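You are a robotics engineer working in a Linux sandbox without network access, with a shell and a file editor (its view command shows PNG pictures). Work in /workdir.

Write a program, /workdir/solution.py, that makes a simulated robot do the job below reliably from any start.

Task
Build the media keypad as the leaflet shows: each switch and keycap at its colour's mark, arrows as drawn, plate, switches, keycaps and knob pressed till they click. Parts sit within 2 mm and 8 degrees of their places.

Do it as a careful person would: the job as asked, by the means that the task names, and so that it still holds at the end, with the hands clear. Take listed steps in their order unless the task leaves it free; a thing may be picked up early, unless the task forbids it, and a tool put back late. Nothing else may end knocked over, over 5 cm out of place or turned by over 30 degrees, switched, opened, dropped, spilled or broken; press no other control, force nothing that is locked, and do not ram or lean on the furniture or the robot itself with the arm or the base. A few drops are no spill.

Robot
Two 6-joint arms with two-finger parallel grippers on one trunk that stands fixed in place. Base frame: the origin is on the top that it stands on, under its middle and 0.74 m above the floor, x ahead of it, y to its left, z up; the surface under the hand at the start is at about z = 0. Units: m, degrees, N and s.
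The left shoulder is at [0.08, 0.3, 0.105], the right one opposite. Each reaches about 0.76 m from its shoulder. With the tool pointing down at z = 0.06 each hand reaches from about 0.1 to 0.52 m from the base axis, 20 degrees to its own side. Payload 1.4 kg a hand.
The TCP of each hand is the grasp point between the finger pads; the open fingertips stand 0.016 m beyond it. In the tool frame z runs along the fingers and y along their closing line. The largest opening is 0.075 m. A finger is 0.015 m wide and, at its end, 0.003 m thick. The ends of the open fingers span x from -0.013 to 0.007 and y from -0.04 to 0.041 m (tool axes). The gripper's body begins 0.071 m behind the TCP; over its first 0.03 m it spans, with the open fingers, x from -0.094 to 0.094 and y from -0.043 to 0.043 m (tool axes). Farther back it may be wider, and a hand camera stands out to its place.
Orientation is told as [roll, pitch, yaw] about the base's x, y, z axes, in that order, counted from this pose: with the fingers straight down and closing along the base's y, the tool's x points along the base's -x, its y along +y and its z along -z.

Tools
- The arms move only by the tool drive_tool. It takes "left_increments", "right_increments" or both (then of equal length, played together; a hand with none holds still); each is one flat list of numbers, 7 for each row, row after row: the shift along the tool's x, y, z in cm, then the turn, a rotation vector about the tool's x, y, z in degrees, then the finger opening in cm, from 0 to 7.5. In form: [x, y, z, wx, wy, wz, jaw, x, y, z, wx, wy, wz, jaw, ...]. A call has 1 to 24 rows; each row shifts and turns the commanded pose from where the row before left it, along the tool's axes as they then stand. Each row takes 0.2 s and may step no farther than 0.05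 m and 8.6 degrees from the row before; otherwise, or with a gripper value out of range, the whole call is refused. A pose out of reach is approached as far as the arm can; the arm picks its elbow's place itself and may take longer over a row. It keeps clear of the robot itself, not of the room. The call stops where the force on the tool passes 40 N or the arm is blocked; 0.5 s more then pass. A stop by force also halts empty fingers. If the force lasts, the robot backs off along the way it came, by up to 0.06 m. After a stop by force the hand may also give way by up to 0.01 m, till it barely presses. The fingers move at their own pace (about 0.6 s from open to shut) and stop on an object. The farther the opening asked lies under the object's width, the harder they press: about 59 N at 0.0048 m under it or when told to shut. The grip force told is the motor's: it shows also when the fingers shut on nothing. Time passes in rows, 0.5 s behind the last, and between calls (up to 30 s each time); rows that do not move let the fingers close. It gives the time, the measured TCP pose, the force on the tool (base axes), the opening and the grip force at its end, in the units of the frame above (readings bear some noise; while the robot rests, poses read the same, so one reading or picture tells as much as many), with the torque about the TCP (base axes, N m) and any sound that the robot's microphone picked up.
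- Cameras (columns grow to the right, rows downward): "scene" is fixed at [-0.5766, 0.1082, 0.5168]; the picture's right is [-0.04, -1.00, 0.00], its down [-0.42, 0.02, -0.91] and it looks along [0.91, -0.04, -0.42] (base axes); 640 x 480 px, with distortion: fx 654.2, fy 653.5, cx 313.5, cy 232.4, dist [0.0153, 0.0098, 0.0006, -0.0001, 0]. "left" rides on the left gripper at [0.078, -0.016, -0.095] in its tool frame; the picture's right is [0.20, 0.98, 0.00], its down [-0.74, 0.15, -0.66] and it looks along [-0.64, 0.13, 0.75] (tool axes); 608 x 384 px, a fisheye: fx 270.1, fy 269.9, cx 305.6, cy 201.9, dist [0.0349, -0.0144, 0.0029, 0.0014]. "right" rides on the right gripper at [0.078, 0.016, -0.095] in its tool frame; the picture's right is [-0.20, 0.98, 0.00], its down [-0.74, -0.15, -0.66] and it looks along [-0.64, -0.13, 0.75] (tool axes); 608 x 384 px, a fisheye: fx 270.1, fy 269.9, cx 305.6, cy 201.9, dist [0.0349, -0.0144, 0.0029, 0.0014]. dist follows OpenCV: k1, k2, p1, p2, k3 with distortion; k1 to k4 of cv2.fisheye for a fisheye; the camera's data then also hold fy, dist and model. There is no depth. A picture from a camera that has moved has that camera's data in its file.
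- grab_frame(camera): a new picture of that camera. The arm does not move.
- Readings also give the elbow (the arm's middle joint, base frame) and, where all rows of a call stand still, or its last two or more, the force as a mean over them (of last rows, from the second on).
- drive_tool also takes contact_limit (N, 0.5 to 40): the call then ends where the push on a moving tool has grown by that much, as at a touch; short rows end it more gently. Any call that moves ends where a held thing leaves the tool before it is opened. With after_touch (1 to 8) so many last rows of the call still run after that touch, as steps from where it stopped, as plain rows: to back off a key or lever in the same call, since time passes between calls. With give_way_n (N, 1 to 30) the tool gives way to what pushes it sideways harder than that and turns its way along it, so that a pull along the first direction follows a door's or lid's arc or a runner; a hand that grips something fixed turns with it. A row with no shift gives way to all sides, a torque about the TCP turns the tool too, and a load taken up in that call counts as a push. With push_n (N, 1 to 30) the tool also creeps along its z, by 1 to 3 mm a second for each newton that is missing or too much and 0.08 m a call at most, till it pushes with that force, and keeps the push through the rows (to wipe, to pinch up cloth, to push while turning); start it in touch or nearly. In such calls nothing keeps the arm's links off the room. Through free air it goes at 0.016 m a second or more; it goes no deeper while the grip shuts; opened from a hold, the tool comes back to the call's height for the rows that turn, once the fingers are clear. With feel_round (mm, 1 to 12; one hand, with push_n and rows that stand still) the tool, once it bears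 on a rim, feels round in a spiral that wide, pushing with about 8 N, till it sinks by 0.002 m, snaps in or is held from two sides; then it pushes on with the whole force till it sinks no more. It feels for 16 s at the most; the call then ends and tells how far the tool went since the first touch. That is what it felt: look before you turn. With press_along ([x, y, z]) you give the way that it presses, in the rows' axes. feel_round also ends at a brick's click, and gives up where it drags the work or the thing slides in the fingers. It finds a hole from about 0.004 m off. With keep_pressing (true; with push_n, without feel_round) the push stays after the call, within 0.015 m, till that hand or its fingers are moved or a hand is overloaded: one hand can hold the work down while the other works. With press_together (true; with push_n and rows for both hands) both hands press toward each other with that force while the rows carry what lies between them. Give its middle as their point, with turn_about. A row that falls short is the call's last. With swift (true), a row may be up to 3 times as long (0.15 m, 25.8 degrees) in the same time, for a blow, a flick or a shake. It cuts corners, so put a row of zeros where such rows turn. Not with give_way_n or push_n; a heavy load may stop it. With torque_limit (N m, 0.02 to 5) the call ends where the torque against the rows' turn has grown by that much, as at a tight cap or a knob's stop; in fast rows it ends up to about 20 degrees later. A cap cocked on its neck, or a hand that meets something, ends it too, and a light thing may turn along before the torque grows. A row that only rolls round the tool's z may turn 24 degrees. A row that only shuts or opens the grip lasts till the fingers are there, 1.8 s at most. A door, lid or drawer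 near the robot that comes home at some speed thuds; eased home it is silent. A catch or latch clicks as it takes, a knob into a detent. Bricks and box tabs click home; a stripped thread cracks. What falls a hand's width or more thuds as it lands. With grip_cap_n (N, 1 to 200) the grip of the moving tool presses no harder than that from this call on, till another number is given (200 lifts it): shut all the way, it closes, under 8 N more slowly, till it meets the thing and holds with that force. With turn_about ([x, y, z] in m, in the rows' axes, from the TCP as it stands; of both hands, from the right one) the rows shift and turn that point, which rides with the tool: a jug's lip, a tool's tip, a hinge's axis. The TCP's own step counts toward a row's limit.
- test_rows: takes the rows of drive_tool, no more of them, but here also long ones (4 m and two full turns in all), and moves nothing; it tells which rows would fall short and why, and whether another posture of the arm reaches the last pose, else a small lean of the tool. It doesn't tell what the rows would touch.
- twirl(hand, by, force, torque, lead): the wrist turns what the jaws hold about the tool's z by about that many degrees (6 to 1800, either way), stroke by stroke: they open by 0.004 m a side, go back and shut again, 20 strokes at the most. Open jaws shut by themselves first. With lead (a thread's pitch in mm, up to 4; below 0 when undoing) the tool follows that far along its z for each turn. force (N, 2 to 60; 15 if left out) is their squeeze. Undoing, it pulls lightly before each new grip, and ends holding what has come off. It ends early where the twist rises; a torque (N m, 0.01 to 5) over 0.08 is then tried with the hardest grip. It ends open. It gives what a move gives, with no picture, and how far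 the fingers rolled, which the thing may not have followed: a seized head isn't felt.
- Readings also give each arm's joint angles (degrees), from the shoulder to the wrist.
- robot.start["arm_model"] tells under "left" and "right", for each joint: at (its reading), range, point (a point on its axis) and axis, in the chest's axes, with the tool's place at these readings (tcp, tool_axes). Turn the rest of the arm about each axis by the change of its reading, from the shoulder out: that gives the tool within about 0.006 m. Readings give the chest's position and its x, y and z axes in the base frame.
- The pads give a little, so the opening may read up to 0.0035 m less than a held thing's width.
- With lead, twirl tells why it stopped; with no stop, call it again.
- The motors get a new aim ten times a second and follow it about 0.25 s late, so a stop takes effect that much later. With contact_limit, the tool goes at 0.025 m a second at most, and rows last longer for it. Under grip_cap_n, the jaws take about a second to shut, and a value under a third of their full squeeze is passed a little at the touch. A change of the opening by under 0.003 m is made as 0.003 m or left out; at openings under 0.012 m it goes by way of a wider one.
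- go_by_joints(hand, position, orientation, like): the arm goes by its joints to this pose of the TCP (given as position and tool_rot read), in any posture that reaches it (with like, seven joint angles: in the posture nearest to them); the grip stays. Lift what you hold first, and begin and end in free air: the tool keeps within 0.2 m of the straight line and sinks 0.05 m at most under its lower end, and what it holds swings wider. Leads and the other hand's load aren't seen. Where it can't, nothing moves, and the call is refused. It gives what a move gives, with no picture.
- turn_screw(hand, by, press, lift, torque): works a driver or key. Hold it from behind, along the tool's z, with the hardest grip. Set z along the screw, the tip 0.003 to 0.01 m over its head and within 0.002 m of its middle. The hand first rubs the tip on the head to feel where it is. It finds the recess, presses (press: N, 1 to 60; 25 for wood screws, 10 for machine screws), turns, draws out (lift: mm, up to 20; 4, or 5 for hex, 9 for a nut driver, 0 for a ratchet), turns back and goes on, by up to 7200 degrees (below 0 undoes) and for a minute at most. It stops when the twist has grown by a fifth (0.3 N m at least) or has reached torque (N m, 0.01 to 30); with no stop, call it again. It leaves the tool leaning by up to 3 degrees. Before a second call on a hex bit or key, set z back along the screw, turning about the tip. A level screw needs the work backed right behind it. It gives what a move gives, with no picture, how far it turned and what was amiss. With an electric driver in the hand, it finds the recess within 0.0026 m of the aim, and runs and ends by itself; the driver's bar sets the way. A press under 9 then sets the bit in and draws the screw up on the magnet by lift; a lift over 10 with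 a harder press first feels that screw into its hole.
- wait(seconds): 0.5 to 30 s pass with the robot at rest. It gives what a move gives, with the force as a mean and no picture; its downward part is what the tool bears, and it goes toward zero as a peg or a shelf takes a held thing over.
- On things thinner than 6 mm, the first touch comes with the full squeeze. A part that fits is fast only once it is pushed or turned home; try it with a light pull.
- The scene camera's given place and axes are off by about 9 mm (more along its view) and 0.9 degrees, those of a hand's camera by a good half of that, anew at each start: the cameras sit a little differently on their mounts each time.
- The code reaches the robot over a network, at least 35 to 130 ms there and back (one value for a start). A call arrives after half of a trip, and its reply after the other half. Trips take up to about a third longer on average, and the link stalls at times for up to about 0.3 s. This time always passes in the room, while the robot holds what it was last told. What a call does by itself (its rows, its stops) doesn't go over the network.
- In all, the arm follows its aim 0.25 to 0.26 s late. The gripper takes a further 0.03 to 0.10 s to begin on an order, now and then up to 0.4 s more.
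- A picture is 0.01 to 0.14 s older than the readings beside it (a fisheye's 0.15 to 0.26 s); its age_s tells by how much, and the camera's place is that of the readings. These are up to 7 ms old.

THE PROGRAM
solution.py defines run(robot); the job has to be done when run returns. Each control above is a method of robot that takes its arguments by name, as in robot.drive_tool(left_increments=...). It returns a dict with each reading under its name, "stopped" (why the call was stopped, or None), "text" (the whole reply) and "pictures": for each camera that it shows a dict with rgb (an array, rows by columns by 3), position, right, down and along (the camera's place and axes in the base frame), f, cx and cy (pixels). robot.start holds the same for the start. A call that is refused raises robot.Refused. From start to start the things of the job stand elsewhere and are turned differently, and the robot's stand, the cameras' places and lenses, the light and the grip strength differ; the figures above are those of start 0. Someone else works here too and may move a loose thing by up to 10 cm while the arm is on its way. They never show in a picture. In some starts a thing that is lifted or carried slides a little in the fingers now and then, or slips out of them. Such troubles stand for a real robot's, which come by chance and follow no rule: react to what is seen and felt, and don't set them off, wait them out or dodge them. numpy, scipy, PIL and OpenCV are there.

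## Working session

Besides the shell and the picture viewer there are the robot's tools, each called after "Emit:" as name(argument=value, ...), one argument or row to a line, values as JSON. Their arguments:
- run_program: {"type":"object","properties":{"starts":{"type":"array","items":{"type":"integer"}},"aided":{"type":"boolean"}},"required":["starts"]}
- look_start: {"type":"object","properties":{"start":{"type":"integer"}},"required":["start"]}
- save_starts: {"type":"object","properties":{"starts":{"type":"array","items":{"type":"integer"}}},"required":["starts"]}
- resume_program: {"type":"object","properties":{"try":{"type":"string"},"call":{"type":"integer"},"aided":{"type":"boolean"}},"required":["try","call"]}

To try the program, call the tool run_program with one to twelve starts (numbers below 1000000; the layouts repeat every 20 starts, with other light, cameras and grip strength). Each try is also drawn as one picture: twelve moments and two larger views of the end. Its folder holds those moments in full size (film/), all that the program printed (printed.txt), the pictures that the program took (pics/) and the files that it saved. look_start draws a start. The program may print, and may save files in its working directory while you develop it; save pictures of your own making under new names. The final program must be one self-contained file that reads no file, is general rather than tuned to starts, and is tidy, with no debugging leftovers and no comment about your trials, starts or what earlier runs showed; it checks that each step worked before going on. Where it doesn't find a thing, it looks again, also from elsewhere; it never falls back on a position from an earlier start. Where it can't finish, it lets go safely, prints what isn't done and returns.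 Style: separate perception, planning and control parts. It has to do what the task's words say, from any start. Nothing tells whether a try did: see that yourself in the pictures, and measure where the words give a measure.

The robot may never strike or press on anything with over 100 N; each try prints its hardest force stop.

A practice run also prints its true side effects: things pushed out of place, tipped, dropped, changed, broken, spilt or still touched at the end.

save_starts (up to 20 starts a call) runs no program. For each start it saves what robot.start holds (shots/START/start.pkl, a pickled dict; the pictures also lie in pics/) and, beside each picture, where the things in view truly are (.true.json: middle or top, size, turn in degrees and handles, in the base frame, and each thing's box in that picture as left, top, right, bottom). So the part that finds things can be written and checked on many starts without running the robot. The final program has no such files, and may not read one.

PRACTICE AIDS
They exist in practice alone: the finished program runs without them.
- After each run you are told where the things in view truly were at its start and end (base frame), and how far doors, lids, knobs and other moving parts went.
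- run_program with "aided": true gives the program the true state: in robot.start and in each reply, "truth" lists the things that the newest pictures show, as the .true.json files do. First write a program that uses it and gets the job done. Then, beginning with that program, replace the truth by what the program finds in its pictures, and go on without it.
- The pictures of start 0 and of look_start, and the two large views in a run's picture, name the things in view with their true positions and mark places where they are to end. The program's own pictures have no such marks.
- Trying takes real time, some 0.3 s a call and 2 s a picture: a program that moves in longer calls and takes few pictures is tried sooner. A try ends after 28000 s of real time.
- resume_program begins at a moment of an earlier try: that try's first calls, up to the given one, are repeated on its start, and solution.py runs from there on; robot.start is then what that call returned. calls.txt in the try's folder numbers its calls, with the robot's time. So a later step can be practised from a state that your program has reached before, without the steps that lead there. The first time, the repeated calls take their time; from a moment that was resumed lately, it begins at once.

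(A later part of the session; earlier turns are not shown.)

```bash
cd /workdir; ls; wc -l src/*; cat src/f_plan.py
```

```text
dev
pics
runs
shots
solution.py
src
src_016
src_018
src_019
src_020
src_022
src_023
start0
truth.py
v
   190 src/a_geometry.py
   246 src/b_shapes.py
   220 src/c_view.py
   283 src/d_belief.py
   546 src/e_sight.py
   280 src/f_plan.py
   148 src/h_control.py
   361 src/i_job.py
  2274 total
# ======================================================================================
# Planning
# ======================================================================================

HOVER = 40.0
STOPOVER = 18.0     # the cost of setting a part down and taking it anew
TOO_COSTLY = 150.0


def rise(tools):
    """The way up for a tool that keeps its pads in their planes."""
    closing = tools[..., :3, 1]
    return unit(Z - closing * closing[..., 2:])


def raised(tools, height):
    tools = tools.copy()
    tools[..., :3, 3] += height * rise(tools)
    return tools


def widened(image, radius):
    size = 2 * round(radius / Ground.CELL) + 1
    return cv2.dilate(image, cv2.getStructuringElement(cv2.MORPH_ELLIPSE, (size, size)))


class Room:
    """What a plan has to keep clear of: the table, the known parts, clutter and the leaflet."""

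    CLUTTER = 18

    def __init__(self, ground, leaflet, parts):
        self.ground, self.leaflet = ground, leaflet
        self.tops = np.zeros(ground.SHAPE, np.float32)
        solids = [apply(part.pose, solid.vertices) for part in parts for solid in part.solids]
        for points in sorted(solids, key=lambda points: points[:, 2].max()):
            cv2.fillConvexPoly(self.tops, cv2.convexHull(np.int32(ground.cells(points)[::-1]).T), points[:, 2].max())
        heights = np.maximum(self.tops, self.CLUTTER * np.float32(ground.labels == Ground.CLUTTER))
        self.near, self.wide = widened(heights, 4), widened(heights, 12)

    def crowding(self, tools, opening, load, moving):
        """Cost of each tool pose. A hand on its way needs more room than one that is placed, its body more than its tips."""
        probes = hand_probes(opening)
        points, body = apply(tools, np.vstack([probes, load])), np.flatnonzero(probes[:, 2] < -40)
        cells = self.ground.cells(points)

        def sunk(tops, among=slice(None)):
            return (tops[cells] - points[..., 2])[..., among].max(-1)

        intrusion = self.leaflet.intrusion(points).max(-1)
        cost = 0.5 * (intrusion + 25).clip(0) + 60 * ramp(intrusion, -3, 15) + 100 * ramp(sunk(self.tops), 0, 2)
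        if moving:
            return cost + (sunk(self.wide) + 22).clip(0)
        return cost + 5 * ramp(sunk(self.near), 0, 4) + 1.5 * ramp(sunk(self.wide), 0, 8) + 20 * ramp(sunk(self.near, body), 0, 4)

    def is_clear(self, places, part, margin):
        """Whether a part would have the table to itself at each of these places."""
        heights = self.wide if margin > 4 else self.near
        return heights[self.ground.cells(apply(places, part.contour()))].max(1, initial=0) == 0

    def cost(self, arm, joints, opening, moving=False, load=np.zeros((0, 3))):
        """Cost of each posture, from the joints' limits, the robot itself and the room."""
        margin = arm.chain.margin(joints)
        costs = np.where(margin > 1, (10 - margin).clip(0) ** 2 / 20, np.inf)
        able = margin > 1
        centres, radii = hand_balls(opening, arm.chain.sign)
        clearance = arm.chain.clearance(joints[able], np.vstack([centres, load]), np.r_[radii, np.zeros(len(load))])
        crowding = self.crowding(arm.tools_at(joints[able]), opening, load, moving)
        stretched = (75 - joints[able, 2]).clip(0) / 14
        costs[able] += (20 - clearance).clip(0) ** 2 / 18 + crowding + (not moving) * stretched ** 2
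        return costs


@dataclass
class Leg:
    """One carry: the arm, the tool's pose on the part, and where the part goes."""

    arm: Hand
    grasp: np.ndarray
    width: float
    place: np.ndarray
    seat: np.ndarray    # the part's pose in the keypad; none where it is only set down on the way

    def has_slid(self, part):
        """Whether the held part sits so differently by now that the carry has to be planned anew."""
        return max(gap(inverse(self.grasp), part.frame)) > 5.5


class Planner:
    """Chooses routes, points of view and grasps, and shuns those that have failed."""

    def __init__(self, arms, sight):
        self.arms, self.sight = arms, sight
        self.failures = []
        self.random = np.random.default_rng(1)

    def room(self, without=None):
        sight = self.sight
        return Room(sight.ground, sight.leaflet, [part for part in sight.known() if part is not without and not part.holder])

    def _load(self, arm):
        held = self.sight.held_by(arm)
        return apply(held.frame, held.contour()) if held else np.zeros((0, 3))

    def crowding(self, arm):
        """How much too near to things the hand is for setting out."""
        return self.room().crowding(arm.pose, arm.opening, self._load(arm), True)

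    def shun(self, arm, tool):
        self.failures.append((arm, tool))

    def forgive(self):
        self.failures = []

    def _shunning(self, arm, tools):
        counts = np.zeros(len(tools))
        for failed, tool in self.failures:
            alike = (tools[:, :3, :3] * tool[:3, :3]).sum((1, 2)) > 1 + 2 * np.cos(20 * DEG)
            counts += (failed is arm) * alike * (np.linalg.norm(tools[:, :3, 3] - tool[:3, 3], axis=1) < 25)
        return counts * (5 + 2 * counts)

    def _bent(self, room, arm, start, goal):
        """The straight way between two postures, bent as far as needed but never swung outward, with its worst cost."""
        load, usual, best = self._load(arm), np.array([10, 10, 12, 10, 10, 20]), np.zeros((2, 6))
        low, high = arm.chain.LOW + 1.5, arm.chain.HIGH - 1.5
        low[0] = min(start[0], goal[0]) - 2
        shares = (1 - np.cos(np.linspace(0, np.pi, 25)))[:, None] / 2
        straight = start + shares * (goal - start)
        bows = np.sin(np.pi * shares).clip(0) ** 0.7 * np.c_[np.ones(25), 1 - 2 * shares]
        ends = room.cost(arm, straight[[0, -1]], arm.opening, True, load).clip(0, 500)
        excused = (ends * ramp(np.c_[shares, 1 - shares], 0.2, 0)).max(1)
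        for scale in (1, 1, 0.5, 1.5, 0.7, 0.3) * 3:
            steps = scale * self.random.standard_normal((40, 2, 6)) * self.random.uniform(0, 1.4, (40, 2, 1))
            bends = np.vstack([[best, 0.7 * best], best + steps]).clip(-3, 3)
            paths = np.clip(straight + bows @ (bends * usual), low, high)
            costs = room.cost(arm, paths.reshape(-1, 6), arm.opening, True, load).reshape(len(paths), -1)
            excess = (costs - excused).clip(0, 500)
            choice = ((excess + excess ** 2 / 4).sum(1) + 4 * (bends ** 2).sum((1, 2))).argmin()
            best = bends[choice]
            if excess[choice].max() < 4:
                break
        return paths[choice, 2::2], excess[choice].max()

    def route(self, arm, goal):
        """Joint angles on the way to a goal. Where the direct way is barred, the hand is drawn in on the way."""
        room, start, options = self.room(), arm.joints, []
        first, last = (np.r_[joints[0], Chain.PARKED[1:5], joints[5]] for joints in (start, goal))
        for stations in ((start, goal), (start, first, goal), (start, last, goal), (start, first, last, goal)):
            paths, costs = zip(*(self._bent(room, arm, *ends) for ends in zip(stations, stations[1:])))
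            options.append((max(costs) + len(stations), np.vstack(paths)))
            if max(costs) < 6:
                break
        note('route', arm.side, goal, 'costs', np.array([option[0] for option in options]))
        return min(options, key=lambda option: option[0])[1]

    def outlook(self, arm, joints, wander):
        """A posture for a survey near the given one, drawn in as far as it takes to stay well off the leaflet."""
        shares = np.linspace(0, 1, 6)
        joints = joints + wander * self.random.uniform((0, -4, 0, -8, -10, -18), (10, 0, 4, 0, 10, 18))
        postures = joints + shares[:, None] * np.minimum(joints[1] + 20, 30) * np.array([0, -1, 0.9, 0.1, 0, 0])
        nearness = self.sight.leaflet.intrusion(apply(arm.tools_at(postures), hand_probes(75))).max(1) + 80
        return postures[(self.room().cost(arm, postures, 75, True) + 0.2 * nearness.clip(0) + 3 * shares).argmin()]

    def _viewing(self, room, arm, tools, points):
        """Cost of looking at some points from each tool pose."""
        costs = room.cost(arm, arm.joints_for(tools), arm.opening, True, self._load(arm))
        return costs + 15 * (1 - self.sight.visible(arm, tools, points)) + (tilt(-tools) / 20) ** 2

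    def best_view(self, arm, tools, part):
        """The tool pose among these that is easiest to reach and shows the most of a part."""
        return tools[self._viewing(self.room(), arm, np.array(tools), apply(part.pose, part.contour())).argmin()]

    def handiest(self, tools, active):
        """The arm and the tool pose among these that are best for pressing down with shut fingers."""
        room, tools = self.room(), np.array(tools)
        costs = np.array([room.cost(arm, arm.joints_for(tools), 0) + self._shunning(arm, tools)
                          + (tilt(-tools) / 10) ** 2 + 3 * (arm is not active) for arm in self.arms])
        arm, tool = np.unravel_index(costs.argmin(), costs.shape)
        return self.arms[arm], tools[tool]

    def lead(self, part, visited):
        """The most promising point at which to look for a part, given those looked at already, or None."""
        sight, tone = self.sight, part.design.tone
        tones, area = (COLOURS, 90) if tone == "white" else ([tone], 7000 if part.large else 300)
        blobs = [blob for blob in sight.sightings if blob.tone in tones
                 and abs(np.log(blob.area / area)) < 1.9 and not sight.leaflet.hides(blob.eye, blob.ray)]
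        points = np.array([blob.at(10) for blob in blobs]).reshape(-1, 3)
        near = 70 if part.large else 25
        backing = (np.linalg.norm(points[:, None] - points, axis=-1) < near).sum(1).clip(0, 4)
        shadows = 3 * (tone == "black" and not part.large)
        leads = [(blob.distance / 200 + abs(np.log(blob.area / area)) + shadows - count / 2, point)
                 for blob, point, count in zip(blobs, points, backing)]
        if part.last_seen is not None:
            around = ring(85, 10, *part.last_seen[:2], 5)
            leads += [(1.5, np.r_[part.last_seen[:2], 10]), *((4, point) for point in around[sight.outside(around) < 30])]
        leads = [(cost + sight.outside(point) / 100 + 3 * sum(np.linalg.norm(point - before) < near for before in visited), point)
                 for cost, point in leads if sight.leaflet.intrusion(point) < 0]
        cost, point = min(leads, key=lambda lead: lead[0], default=(np.inf, None))
        return point if cost < 6.5 else None

    def viewpoint(self, point, large, active):
        """An arm and a tool pose from which a part at a point would show well, or None."""
        distance, radius = (235, 85) if large else (170, 25)
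        around = np.vstack([point, *(ring(size, point[2], *point[:2], 8) for size in (radius / 2, radius))])
        axes = np.array([turn(Z, yaw) @ pose(rotation=POINTING_DOWN) @ turn(Y, pitch) @ turn(X, lean)
                         for yaw in range(0, 360, 30) for pitch in (-20, 0, 20, 40) for lean in (-25, 0, 25)])
        gazes = unit(np.array([(-0.34, 0, 0.94), (-0.5, 0, 0.87), (-0.35, 0.45, 0.82), (-0.35, -0.45, 0.82)]))
        slant = np.arccos(-gazes @ axes[:, 2, :3].T).ravel() / DEG
        room, options = self.room(), []
        for arm, other in zip(self.arms, self.arms[::-1]):
            tools = np.vstack([pose(point) @ axes @ pose(-arm.seat[:3, 3] - distance * gaze) for gaze in gazes])
            costs = self._viewing(room, arm, tools, around) + self._shunning(arm, tools) + ((slant - 20) / 15) ** 2
            costs += 2 * (arm is not active) + 25 * bool(self.sight.held_by(other))
            options.append((costs.min(), arm, tools[costs.argmin()]))
        cost, arm, tool = min(options, key=lambda option: option[0])
        note('viewpoint', point, arm.side, cost)
        return (arm, tool) if cost < TOO_COSTLY / 3 else None

    def _holding(self, room, places, grasps, widths, spare, upright):
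        """Cost of holding a part at each place, for each arm and each grasp. Narrow grasps are the safer ones."""
        tools = np.array(places)[:, None] @ grasps
        lean = tilt(-tools)
        able = lean < 55
        costs = np.full((len(places), len(self.arms), len(grasps)), np.inf)
        for index, arm in enumerate(self.arms):
            there, above = (room.cost(arm, arm.joints_for(raised(tools[able], height)), min(widths) + spare)
                            for height in (0, HOVER))
            costs[:, index][able] = (np.maximum(there, above) + self._shunning(arm, tools[able])
                                     + upright * (lean[able] / 15) ** 2)
        return (costs + widths - min(widths)).reshape(len(places), -1)

    def _stopovers(self, room, part, rests):
        """Poses on bare table at which a part may be set down."""
        spots = self.sight.bare_spots(room, 24, 60 if part.large else 25)
        places = np.array([shift(*spot) @ turn(Z, yaw) @ rest
                           for spot in spots for yaw in range(0, 360, 30) for rest in rests]).reshape(-1, 4, 4)
        return places[room.is_clear(places, part, 12)]

    def riddance(self, part):
        """The carry that sets a held part down as it is, or None."""
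        room, arm, grasp = self.room(), part.holder, inverse(part.frame)
        lying = pose(rotation=part.pose[:3, :3])
        places = self._stopovers(room, part, [shift(z=-apply(lying, part.points)[:, 2].min()) @ lying])
        costs = room.cost(arm, arm.joints_for(places @ grasp), arm.opening + 10) + self._shunning(arm, places @ grasp)
        costs += np.linalg.norm(places[:, :3, 3] - part.pose[:3, 3], axis=1) / 100
        return Leg(arm, grasp, arm.opening + 2, places[costs.argmin()], None) if (costs < TOO_COSTLY).any() else None

    def leg(self, part, keypad):
        """The first carry of the cheapest way to bring a part to its seat, or None."""
        design, room = part.design, self.room(without=part)
        grasps, widths = map(list, zip(*design.grasps()))
        if part.holder:
            grasps, widths = grasps + [inverse(part.frame)], widths + [max(widths[0], part.holder.opening + 1)]
        grasps = np.array(grasps)
        if part.holder:
            start = np.full((len(self.arms), len(grasps)), np.inf)
            start[self.arms.index(part.holder), -1] = 0
        else:
            start = self._holding(room, [part.pose], grasps, widths, 14, 0.5)
        seats = [self.sight.seat(part) @ turn(Z, yaw) for yaw in design.turns]
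        places = [keypad.pose @ seat for seat in seats]
        by_corners = np.tile(np.array(widths) > widths[0] + 3, len(self.arms))
        to_go = seated = self._holding(room, places, grasps, widths, 8, 1.3) + TOO_COSTLY * by_corners
        there, resting = seated[:0], design.resting()
        for rests, worth in ((resting[:1], STOPOVER), ([] if part.large else resting[1:], 2.5 * STOPOVER)):
            stops = self._stopovers(room, part, rests) if rests and (start.ravel() + to_go).min() > worth else []
            if len(stops):
                places, seats = places + list(stops), seats + [None] * len(stops)
                there = np.vstack([there, self._holding(room, stops, grasps, widths, 14, 0.5)])
                for _ in range(2):
                    to_go = np.vstack([seated, there + STOPOVER + (there + to_go.min(0)).min(1, keepdims=True)])
        totals = start.ravel() + to_go
        place, choice = np.unravel_index(totals.argmin(), totals.shape)
        arm, grasp = divmod(choice, len(grasps))
        note('leg', part.name, self.arms[arm].side, 'cost', totals.min(), start.ravel()[choice], 'tilt', tilt(-grasps[grasp]), 'to', places[place][:3, 3], 'SEAT' if seats[place] is not None else 'STOPOVER')
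        if totals.min() < TOO_COSTLY:
            return Leg(self.arms[arm], grasps[grasp], widths[grasp], places[place], seats[place])
        return None
```

```bash
cd /workdir; cat src/h_control.py; cat dev/raw.py; cat dev/n.sh
```

```text
# ======================================================================================
# Control
# ======================================================================================


class Arm(Hand):
    """Moves one arm. Goals are true poses; the aim is what the joints were last told."""

    STIFFNESS = np.array([80, 80, 80, 10, 10, 10]) * 1000 * DEG ** 2
    STICTION = np.array([0.1, 0.15, 0.2, 0.03, 0.06, 0.05])
    PULSE_GAIN = np.array([0.5, 0.6, 0.6, 0.45, 0.45, 0.45])
    FINE = (1, 3, 4, 5)     # the shoulder and the wrist, which suffice for the last millimetres

    def __init__(self, robot, belief, side):
        super().__init__(belief, side, robot.start)
        self.robot = robot
        self._aim_at(self.joints)
        self.jaws = 75.0
        self.reply = robot.start
        self.clicks = 0
        self.adrift = True

    @property
    def force(self):
        return np.array(self.reply[self.side + "_contact_force"])

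    @property
    def lag(self):
        """By how much friction holds each joint back; the shoulder's grows with its load."""
        reach = np.hypot(*(self.chain.tool(self.joints)[:2, 3] - self.chain.foot[:2]))
        return np.array([0.17, max(0.25, 0.0015 * reach), 0.42, 0.28, 0.24, 0.3])

    def _call(self, control, **arguments):
        """Tells whether the robot did all that it was asked to."""
        try:
            self._take(control(**arguments))
            if not self.reply["stopped"] and "out of reach" not in self.reply["text"]:
                return True
        except self.robot.Refused:
            pass
        self._aim_at(self.joints)
        self.adrift = True
        return False

    def _take(self, reply):
        self.reply = reply
        self.read(reply)
        note_reply(self, reply)
        heard = " ".join(line for line in reply["text"].lower().splitlines() if line.startswith("heard"))
        self.clicks += heard.count("snap") + heard.count("click")

    def _row(self, tool):
        """The next row toward a pose. The robot takes rows to two decimals, so the rest is carried on."""
        step = inverse(self.command) @ tool
        row = np.r_[step[:3, 3] / 10, spin_vector(step[:3, :3]) / DEG, self.jaws / 10].round(2)
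        self.command = self.command @ pose(row[:3] * 10, spin(row[3:6] * DEG))
        return row

    def _aim_at(self, joints):
        self.aim, self.command = joints, self.chain.tool(joints)

    def drive(self, aims, step=40.0):
        """Leads the aim through sets of joint angles, with a row or more for each. Tells whether all rows ran."""
        rows = []
        for aim in np.clip(aims, self.chain.LOW, self.chain.HIGH):
            way = self.chain.tool(np.linspace(self.aim, aim, 21))
            distance, angle = np.max([gap(*pair) for pair in zip(way, way[1:])], axis=0) * 20
            count = int(max(distance / step, angle / 7.5)) + 1
            rows += [self._row(tool) for tool in self.chain.tool(np.linspace(self.aim, aim, count + 1)[1:])]
            self.aim = aim
        for first in range(0, len(rows), 24):
            increments = {self.side + "_increments": np.ravel(rows[first:first + 24]).tolist()}
            if not self._call(self.robot.drive_tool, **increments):
                return False
        return True

    def run(self, path):
        """Leads the joints through a path of readings, each aim ahead by what friction holds back."""
        lead, lag, here, aims = self.aim - self.joints, self.lag, self.joints, []
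        for joints in path:
            way = joints - here
            lead = lead + np.clip(np.abs(way) / 0.3, 0, 1) * (lag * np.sign(way) - lead)
            aims.append(joints + lead)
            here = joints
        return self.drive(aims)

    def line(self, goal):
        """Moves straight to a true pose."""
        start = self.pose
        twist, (distance, angle) = twist_between(start, goal), gap(start, goal)
        shares = np.linspace(0, 1, int(max(distance / 8, angle / 2.5)) + 2)[1:]
        return self.run([self.joints_near(moved(start, twist * share), np.zeros(3)) for share in shares])

    def trim(self, goal, point, tolerances):
        """Brings a point of the tool to its place at a goal by short pulses, which move a stuck joint by little.

        It ends where the joints that hold still give way, since the hand then bears on something.
        """
        resting, elbow = (self.aim + self.joints) / 2, self.joints[2]
        for _ in range(8):
            miss = self.joints_near(goal, point, self.FINE) - self.joints
            off = np.abs(miss) > tolerances
            if not off.any() or elbow - self.joints[2] > 0.8:
                break
            pulse = np.sign(miss) * (self.lag + self.STICTION) + miss.clip(-0.6, 0.6) * (1 / self.PULSE_GAIN - 1)
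            resting = np.where(off, self.joints + miss, resting)
            if not self.drive([resting + off * pulse, resting, resting]):
                return False
        return True

    def sink(self, goal, point):
        """Lowers a point of the tool to its height at a goal by the shoulder alone, so that the wrist stays as it is."""
        way = self.joints_near(goal, point, self.FINE)[1] - self.joints[1]
        aims = np.tile(self.aim, (2, 1))
        aims[:, 1] = self.joints[1] + self.lag[1] + np.array([-0.1, way])
        return self.drive(aims, step=2.5)

    def push(self, point, force):
        """Presses with a point of the tool. Each joint is aimed ahead by what its share of the force bends it."""
        bend = self.chain.slopes(self.joints, point)[:3].T @ force / self.STIFFNESS
        return self.drive([self.joints + bend + self.lag * np.tanh(bend)] * 2, step=12)

    def relax(self):
        self.drive([self.joints], step=20)

    def align_aim(self, joints):
        """Tells the motors a pose outright, so that the aim is known again."""
        tool = self.chain.tool(np.clip(joints, self.chain.LOW, self.chain.HIGH))
        angles = Rotation.from_matrix(tool[:3, :3] @ POINTING_DOWN).as_euler("xyz", degrees=True).round()
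        position = tool[:3, 3].round()
        aim = self.chain.joints(tool_pose(position, angles))
        goal = {"position": (position / 1000).tolist(), "orientation": angles.tolist(), "like": self.reply[self.side + "_joint angles"]}
        if self.chain.margin(aim) > 0 and self._call(self.robot.go_by_joints, hand=self.side, **goal):
            self._aim_at(aim)
            self.adrift = False

    def set_jaws(self, opening):
        self.jaws = float(np.clip(opening, 0, 75))
        self.drive([self.aim])

    def picture(self):
        self.drive([self.aim])
        reply = self.robot.grab_frame(camera=self.side)
        note_picture(self, reply)
        self.view = View(reply["pictures"][self.side])
        return self.view


"""raw readings: python raw.py RUN side k0 k1"""
import sys
from lead import *
run,s,k0,k1=sys.argv[1],sys.argv[2],int(sys.argv[3]),int(sys.argv[4])
L=pickle.load(open(f'/workdir/runs/{run}/rec.pkl','rb')); a=leads(run)[s]; ch=Chain(s)
np.set_printoptions(precision=1,suppress=True,linewidth=200)
for r in a[(a[:,0]>=k0)&(a[:,0]<=k1)]:
    d=L[int(r[0])][2]; t=ch.tool(r[2:8]); c,ra=hand_balls(d[s+'_grip_width']*1000,ch.sign)
    print(int(r[0]),int(r[1]),'q',r[2:8],'lead',r[8:],'tip',apply(t,TIP),'F',d[s+'_contact_force'],'w',round(d[s+'_grip_width']*1000,1),'cl',ch.clearance(r[None,2:8],c,ra))
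#!/bin/bash
# n.sh RUN k0 k1 [extra exclude pattern]
awk -v a=$2 -v b=$3 '{k=substr($1,2)+0} k>=a&&k<=b' /workdir/runs/$1/notes.txt | grep -v "${4:-fit \|route\|press\|guess\|arrow\|viewpoint}" | sed 's/  */ /g; s/key switch/sw/; s/keycap/cap/; s/circuit //; s/switch plate/plate/; s/keypad case/case/' | cut -c1-170
```

```bash
cd /workdir; cat src/b_shapes.py
```

```text
# ======================================================================================
# The parts and the robot, as known beforehand
# ======================================================================================
# The keypad's x points toward the knob and the colour marks lie at -y. Each part's origin
# is the middle of its lowest face when it stands as it will in the keypad.

COLOURS = ("red", "yellow", "green", "blue", "purple")
KEY_X = dict(zip(COLOURS, (-64, -41, -18, 5, 28)))
KNOB_X = 58
PINS = ((-81, 15), (-81, -15), (81, 0))


def bore(radius, low, high, x=0.0, y=0.0):
    return prism(ring(radius, low, x, y, 12), high - low)


def taper(low_half, low, high_half, high, corner=0.0):
    return np.vstack([rectangle(low_half, low_half, low, corner=corner), rectangle(high_half, high_half, high, corner=corner)])


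def case_shape():
    solids = [Solid("black", prism(rectangle(87.4, 22.6, 3, corner=1.5), 9), step=4),
              *(Solid("black", prism(rectangle(72, 3.5, 12, y=y), 3.3), step=8) for y in (-15.6, 15.6)),
              Solid("black", prism(rectangle(88, 23.5, 0), 4), step=None)]
    for pin in PINS:
        solids.append(Solid("brass", bore(3.7, 12, 15.4, *pin)))
        solids.append(Solid("brass", np.vstack([bore(2.2, 15.4, 21.8, *pin), ring(0.8, 24, *pin, 12)])))
    return solids


def board_shape():
    holes = [bore(2.88, 0, 1.4, *pin) for pin in PINS] + [bore(2.27, 0, 1.4, x) for x in KEY_X.values()]
    return [Solid("board", prism(rectangle(88, 23.95, 0, corner=3), 1.4), holes, step=4),
            Solid("steel", prism(rectangle(6, 6, 1.4, KNOB_X), 5.2), step=None),
            Solid("steel", bore(3, 6.6, 19, KNOB_X)),
            Solid("steel", prism(rectangle(4.5, 3.7, 1.4, 40, 20.5), 3.2), step=None)]


def plate_shape():
    holes = [bore(2.92, -0.1, 5, *pin) for pin in PINS]
    holes += [taper(7.3, -0.1, 7.17, 5) + x * X for x in (*KEY_X.values(), KNOB_X)]
    holes.append(prism(rectangle(6, 6, -0.1, 40, 21), 5.1))
    marks = [Solid(colour, prism(rectangle(6.96, 2.95, 5, x, -19), 0.03), step=3) for colour, x in KEY_X.items()]
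    return [Solid("white", prism(rectangle(89, 26, -0.1, corner=3.5), 5.1), holes, step=4), *marks]


def switch_shape(colour):
    return [Solid("black", prism(ring(1.9, 0, sides=8), 3)),
            Solid("black", taper(6.55, 3.05, 6.91, 7.57, 0.94)),
            Solid(colour, taper(7.62, 7.57, 7.62, 8.65)),
            Solid(colour, taper(7.6, 8.65, 6.53, 13.91, 1.84)),
            Solid("white", taper(2.61, 13.91, 2.61, 17.91), step=1.2)]


CAP_TOP = 10.93


def keycap_shape(colour):
    def arrow(back, tip, half):
        return np.array([(back, -half, CAP_TOP), (back, half, CAP_TOP), (tip, 0, CAP_TOP)])

    double = [arrow(-4.04, -0.29, 2.88), arrow(0.23, 4.04, 2.88)]
    signs = {"red": [ring(3.1, CAP_TOP, sides=12)], "yellow": [half * (-1, 1, 1) for half in double],
             "green": [arrow(-2.18, 3.28, 4.25)], "blue": double, "purple": [rectangle(2.85, 2.85, CAP_TOP)]}
    body = np.vstack([rectangle(9.03, 9.03, 0, corner=2.23), rectangle(7.71, 7.71, CAP_TOP, corner=1.95)])
    return [Solid(colour, body), *(Solid("white", prism(sign, 0.05), step=1.2) for sign in signs[colour])]


def knob_shape(skirt_step):
    top = [ring(radius, z, sides=24) for radius, z in ((10.66, 10), (10.66, 14.4), (10.4, 14.9))]
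    return [Solid("black", np.vstack(top), step=2.5), Solid("black", prism(ring(10.66, 0, sides=24), 10), step=skirt_step)]


# One finger in the tool's frame, with its pad at y = 0: its cross sections from tip to root.
TIP_X, TIP_Z = 1.5, 15.5
TIP = np.array([TIP_X, 0, TIP_Z])
FINGER = ([(6.9, 0, TIP_Z), (6.9, 2.8, TIP_Z), (-3.9, 0, TIP_Z), (-3.9, 2.8, TIP_Z), (-15.7, 0, 2.6)],
          [(7.05, 0.86, -11.7), (7.05, 7.5, -11.7), (-28.7, 0.86, -11.7), (-28.7, 4, -11.7)],
          [(7, 3.4, -53.9), (7, 25.2, -53.9), (-66.3, 3.4, -53.9), (-66.3, 8, -53.9)],
          [(7, 4.4, -78.4), (7, 25, -78.4), (-86, 4.4, -78.4), (-86, 12, -78.4)])


def fingers_shape(opening):
    return [Solid("finger", (np.array(low + high) + opening / 2 * Y) * (1, side, 1), step=3)
            for side in (1, -1) for low, high in zip(FINGER, FINGER[1:])]


def hand_probes(opening):
    """Points on the outside of the fingers, the gripper's body, the camera and the wrist."""
    heights = (-78.4, -53.9, -11.7, 2.6, TIP_Z)
    sections = [(7, 25, -86, 12), (7, 25, -66, 8), (7, 7.5, -29, 4), (7, 5, -16, 2), (7, 2.8, -3.9, 2.8)]
    finger = [(7, 0, TIP_Z), (-3.9, 0, TIP_Z), (-16, 0, 2.6)]
    for z in (TIP_Z, 9, 2.6, -4.5, -12, -25, -40, -54, -71):
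        corners = np.array([np.interp(z, heights, values) for values in zip(*sections)])
        finger += [(*point, z) for point in np.linspace(corners[:2], corners[2:], 4)]
    finger = np.array(finger) + opening / 2 * Y
    boxes = (((-94, 10), range(-45, 46, 15), (-71, -101)), ((-110,), range(-45, 46, 15), (-103,)),
             ((63, 97), (-33, 0, 33), (-83, -117)), ((-80, -8), (-36, 36), (-140, -210)))
    return np.vstack([finger, finger * (1, -1, 1), *(list(itertools.product(*box)) for box in boxes)])


def hand_balls(opening, sign):
    """Centres and radii of the balls that the robot keeps clear of itself."""
    finger = np.array([(0, 0, 8, 11), (-10, -1, -31, 26), (-13, 8, -65, 29), (-78, 10, -63, 24)]) + (0, opening / 2, 0, 0)
    balls = np.vstack([finger, finger * (1, -1, 1, 1), (-43, 0, -119, 32), (-48, 0, -180, 43), (84, sign * 19, -115, 20)])
    return balls[:, :3], balls[:, 3]


@dataclass
class Design:
    """What the leaflet tells of a part, and how it is handled."""

    name: str
    solids: list
    tone: str               # the colour by which it is spotted
    seat: tuple = ()        # its origin in the keypad
    turns: tuple = (0,)     # the turns about its upright at which it looks the same
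    rests: tuple = ()       # the other ways in which it may lie, as turns about its x and y
    widths: dict = None     # for each turn of the fingers about its upright, the width between them
    diagonal: float = 0     # its width across the corners, if it may be moved to a better place by them
    grip: tuple = ()        # the point that is gripped
    floor: float = 0        # how low the fingers may reach on it
    rim: float = 0          # how high over its seat it is caught when the aim is off
    sunk: float = 0         # how high it seems to stand at most once it has gone in
    force: float = 0        # the hardest push (N) to make it click; none where it only lies in place
    crown: tuple = ()       # the point on which a fingertip may press it home
    clarity: float = 0      # the share of its outline that a picture must show for it to be recognised
    matt: list = None       # its shape for a fit in the hand, without the edges that fade as they mirror the plate
    reversible: bool = False    # whether it looks the same upside down

    def resting(self):
        """Its poses on a level top, upright first."""
        points = np.vstack([solid.vertices for solid in self.solids])
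        frames = [turn(X, roll) @ turn(Y, pitch) for roll, pitch in ((0, 0), *self.rests)]
        return [shift(z=-apply(frame, points)[:, 2].min()) @ frame for frame in frames]

    def grasps(self):
        """Tool poses in its frame, with their widths. However the tool is pitched, it reaches to the floor."""
        ways = [(yaw, pitch, width) for yaw, width in self.widths.items() for pitch in range(-180, 180, 15)]
        ways += [(yaw, pitch, self.diagonal) for yaw in range(45, 360, 90) for pitch in range(-30, 31, 15) if self.diagonal]
        for yaw, pitch, width in ways:
            slant = abs((pitch + 45) % 90 - 45) * DEG
            depth = (self.grip[2] - self.floor - 5.4 * np.sin(slant)) / np.cos(slant)
            axes = turn(Z, yaw) @ pose(rotation=POINTING_DOWN) @ turn(Y, pitch)
            yield shift(*self.grip) @ axes @ shift(-TIP_X, 0, depth - TIP_Z), width


def designs():
    """The case, then the other parts in the leaflet's order."""
    quarters = (0, 90, 180, 270)
    yield Design("keypad case", case_shape(), "black")
    yield Design("circuit board", board_shape(), "green", (0, 0, 15.4), rests=((0, 12), (0, -12), (0, 25), (0, -25)),
                 widths=dict.fromkeys(quarters, 12), grip=(KNOB_X, 0, 4.5), floor=2.8, rim=8.6, sunk=4.5)
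    yield Design("switch plate", plate_shape(), "white", (0, 0, 17),
                 widths={0: 52, 180: 52}, grip=(0, 0, 2.5), floor=0.8, rim=7, sunk=3.2, force=32, crown=(0, 15, 5))
    for colour, x in KEY_X.items():
        yield Design(colour + " key switch", switch_shape(colour), colour, (x, 0, 14.44),
                     quarters, ((0, 99), (0, 31), (0, 78), (0, 137)),
                     widths=dict.fromkeys(quarters, 15), diagonal=20, grip=(0, 0, 11.5), floor=9.4,
                     rim=4.6, sunk=1.5, force=20, crown=(0, 0, 18), clarity=0.71)
    for colour, x in KEY_X.items():
        yield Design(colour + " keycap", keycap_shape(colour), colour, (x, 0, 30.3),
                     quarters if colour in ("red", "purple") else (0,), ((97, 0), (-97, 0), (0, 97), (0, -97), (180, 0)),
                     widths=dict.fromkeys(quarters, 17.5), diagonal=23, grip=(0, 0, 5.5), floor=3.5,
                     rim=2.2, sunk=0.5, force=24, crown=(0, 0, CAP_TOP), clarity=0.86)
    twelfths = tuple(range(0, 360, 30))
    yield Design("volume knob", knob_shape(2.5), "black", (KNOB_X, 0, 24), twelfths, ((0, 90), (0, 180)),
                 widths=dict.fromkeys(twelfths, 21.3), grip=(0, 0, 7.5), floor=5,
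                 rim=10.5, sunk=4, force=32, crown=(0, 0, 15), clarity=0.85, matt=knob_shape(None), reversible=True)


class Chain:
    """The links of one arm: swivel, shoulder, elbow, wrist pitch, wrist yaw and roll."""

    LOW = np.array([-148, -88, 2, -88, 2, -118.0])
    HIGH = np.array([173, 118, 175, 88, 178, 118.0])
    SHOULDER = np.array([20, 0, 105.0])
    UPPER, FORE, BEND, WRIST = 264.0, 252.25, 13.77, 74.5
    TOOL = np.array([44, 0, 165.9])
    PARKED = np.array([0, -20, 115, 82, 90, 0.0])

    def __init__(self, side):
        self.sign = 1 if side == "right" else -1
        self.foot = np.array([60, -self.sign * 300.0, 0])

    def skeleton(self, joints):
        """Places of the shoulder, the elbow and the two wrist axes, for one set of joint angles or a stack."""
        swivel, shoulder, elbow, pitch = np.moveaxis(joints, -1, 0)[:4, ..., None] * DEG
        outward = np.cos(swivel) * X + self.sign * np.sin(swivel) * Y
        slopes = (shoulder, shoulder + elbow - self.BEND * DEG, shoulder + elbow + pitch)
        points = [self.foot + self.SHOULDER[0] * outward + self.SHOULDER[2] * Z]
        for length, slope in zip((self.UPPER, self.FORE, self.WRIST), slopes):
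            points.append(points[-1] + length * (np.sin(slope) * outward + np.cos(slope) * Z))
        return points

    def tool(self, joints):
        swivel, shoulder, elbow, pitch, yaw, roll = np.moveaxis(joints, -1, 0) * DEG
        axes = (spin_about(2, self.sign * swivel) @ spin_about(1, shoulder + elbow + pitch)
                @ spin_about(0, self.sign * (yaw - np.pi / 2)) @ spin_about(2, self.sign * roll))
        tools = np.tile(np.eye(4), (*np.shape(swivel), 1, 1))
        tools[..., :3, :3], tools[..., :3, 3] = axes, self.skeleton(joints)[-1] + axes @ self.TOOL
        return tools

    def slopes(self, joints, point=(0, 0, 0)):
        """Twist of a point of the tool per degree of each joint."""
        here, *nudged = self.tool(np.vstack([joints, joints + 0.01 * np.eye(6)])) @ pose(point)
        return np.array([twist_between(here, there) for there in nudged]).T / 0.01

    def joints(self, tools):
        """Joint angles for one tool pose or a stack of them; NaN where out of reach."""
        axes = tools[..., :3, :3]
        wrist = tools[..., :3, 3] - axes @ self.TOOL - self.foot
        swivel = np.arctan2(wrist[..., 1], wrist[..., 0])
        cos, sin = np.cos(swivel)[..., None], np.sin(swivel)[..., None]
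        ahead = cos * axes[..., 0, :] + sin * axes[..., 1, :]
        aside = cos * axes[..., 1, :] - sin * axes[..., 0, :]
        slope = np.arctan2(ahead[..., 2], axes[..., 2, 2]) % (2 * np.pi)
        out = np.hypot(wrist[..., 0], wrist[..., 1]) - self.SHOULDER[0] - self.WRIST * np.sin(slope)
        up = wrist[..., 2] - self.SHOULDER[2] - self.WRIST * np.cos(slope)
        fold = (out ** 2 + up ** 2 - self.UPPER ** 2 - self.FORE ** 2) / (2 * self.UPPER * self.FORE)
        fold = np.arccos(np.where(np.abs(fold) < 1, fold, np.nan))
        shoulder = np.arctan2(out, up) - np.arctan2(self.FORE * np.sin(fold), self.UPPER + self.FORE * np.cos(fold))
        elbow = fold + self.BEND * DEG
        yaw = np.pi / 2 - self.sign * np.arcsin(aside[..., 2].clip(-1, 1))
        roll = self.sign * np.arctan2(aside[..., 0], aside[..., 1])
        return np.stack([self.sign * swivel, shoulder, elbow, slope - shoulder - elbow, yaw, roll], -1) / DEG

    def margin(self, joints):
        """Degrees left to the nearest joint limit or to a stretched elbow."""
        low = np.maximum(self.LOW, (-180, -180, self.BEND + 12, -180, 0, -180))
        return np.nan_to_num(np.minimum(joints - low, self.HIGH - joints).min(-1), nan=-90)

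    def clearance(self, joints, centres, radii):
        """Room left between balls on the tool and the robot itself, the other arm being parked."""
        shoulder, elbow, wrist, _ = (point[:, None] for point in self.skeleton(joints))
        hand = apply(self.tool(joints), centres)
        balls = np.concatenate([hand, wrist, (2 * wrist + elbow) / 3], 1) * (1, -self.sign, 1)
        capsules = (((0, 0, 0), (0, 0, 22), 53), ((7, 0, 74), (-257, 0, 674), 23),
                    ((65, 220, 40), (65, 380, 40), 32), ((65, -220, 40), (65, -380, 40), 32),
                    ((80, -300, 105), (-10, -300, 353), 65), ((210, -300, 160), (215, -300, 250), 80),
                    ((215, -300, 260), (215, -300, 400), 130))
        room = np.min([distance_to_segment(balls, np.array(start), np.array(end)) - radius
                       for start, end, radius in capsules], axis=0) - np.r_[radii, 40, 35]
        return np.minimum(room.min(1), (distance_to_segment(hand, shoulder, elbow) - radii - 43).min(1))
```

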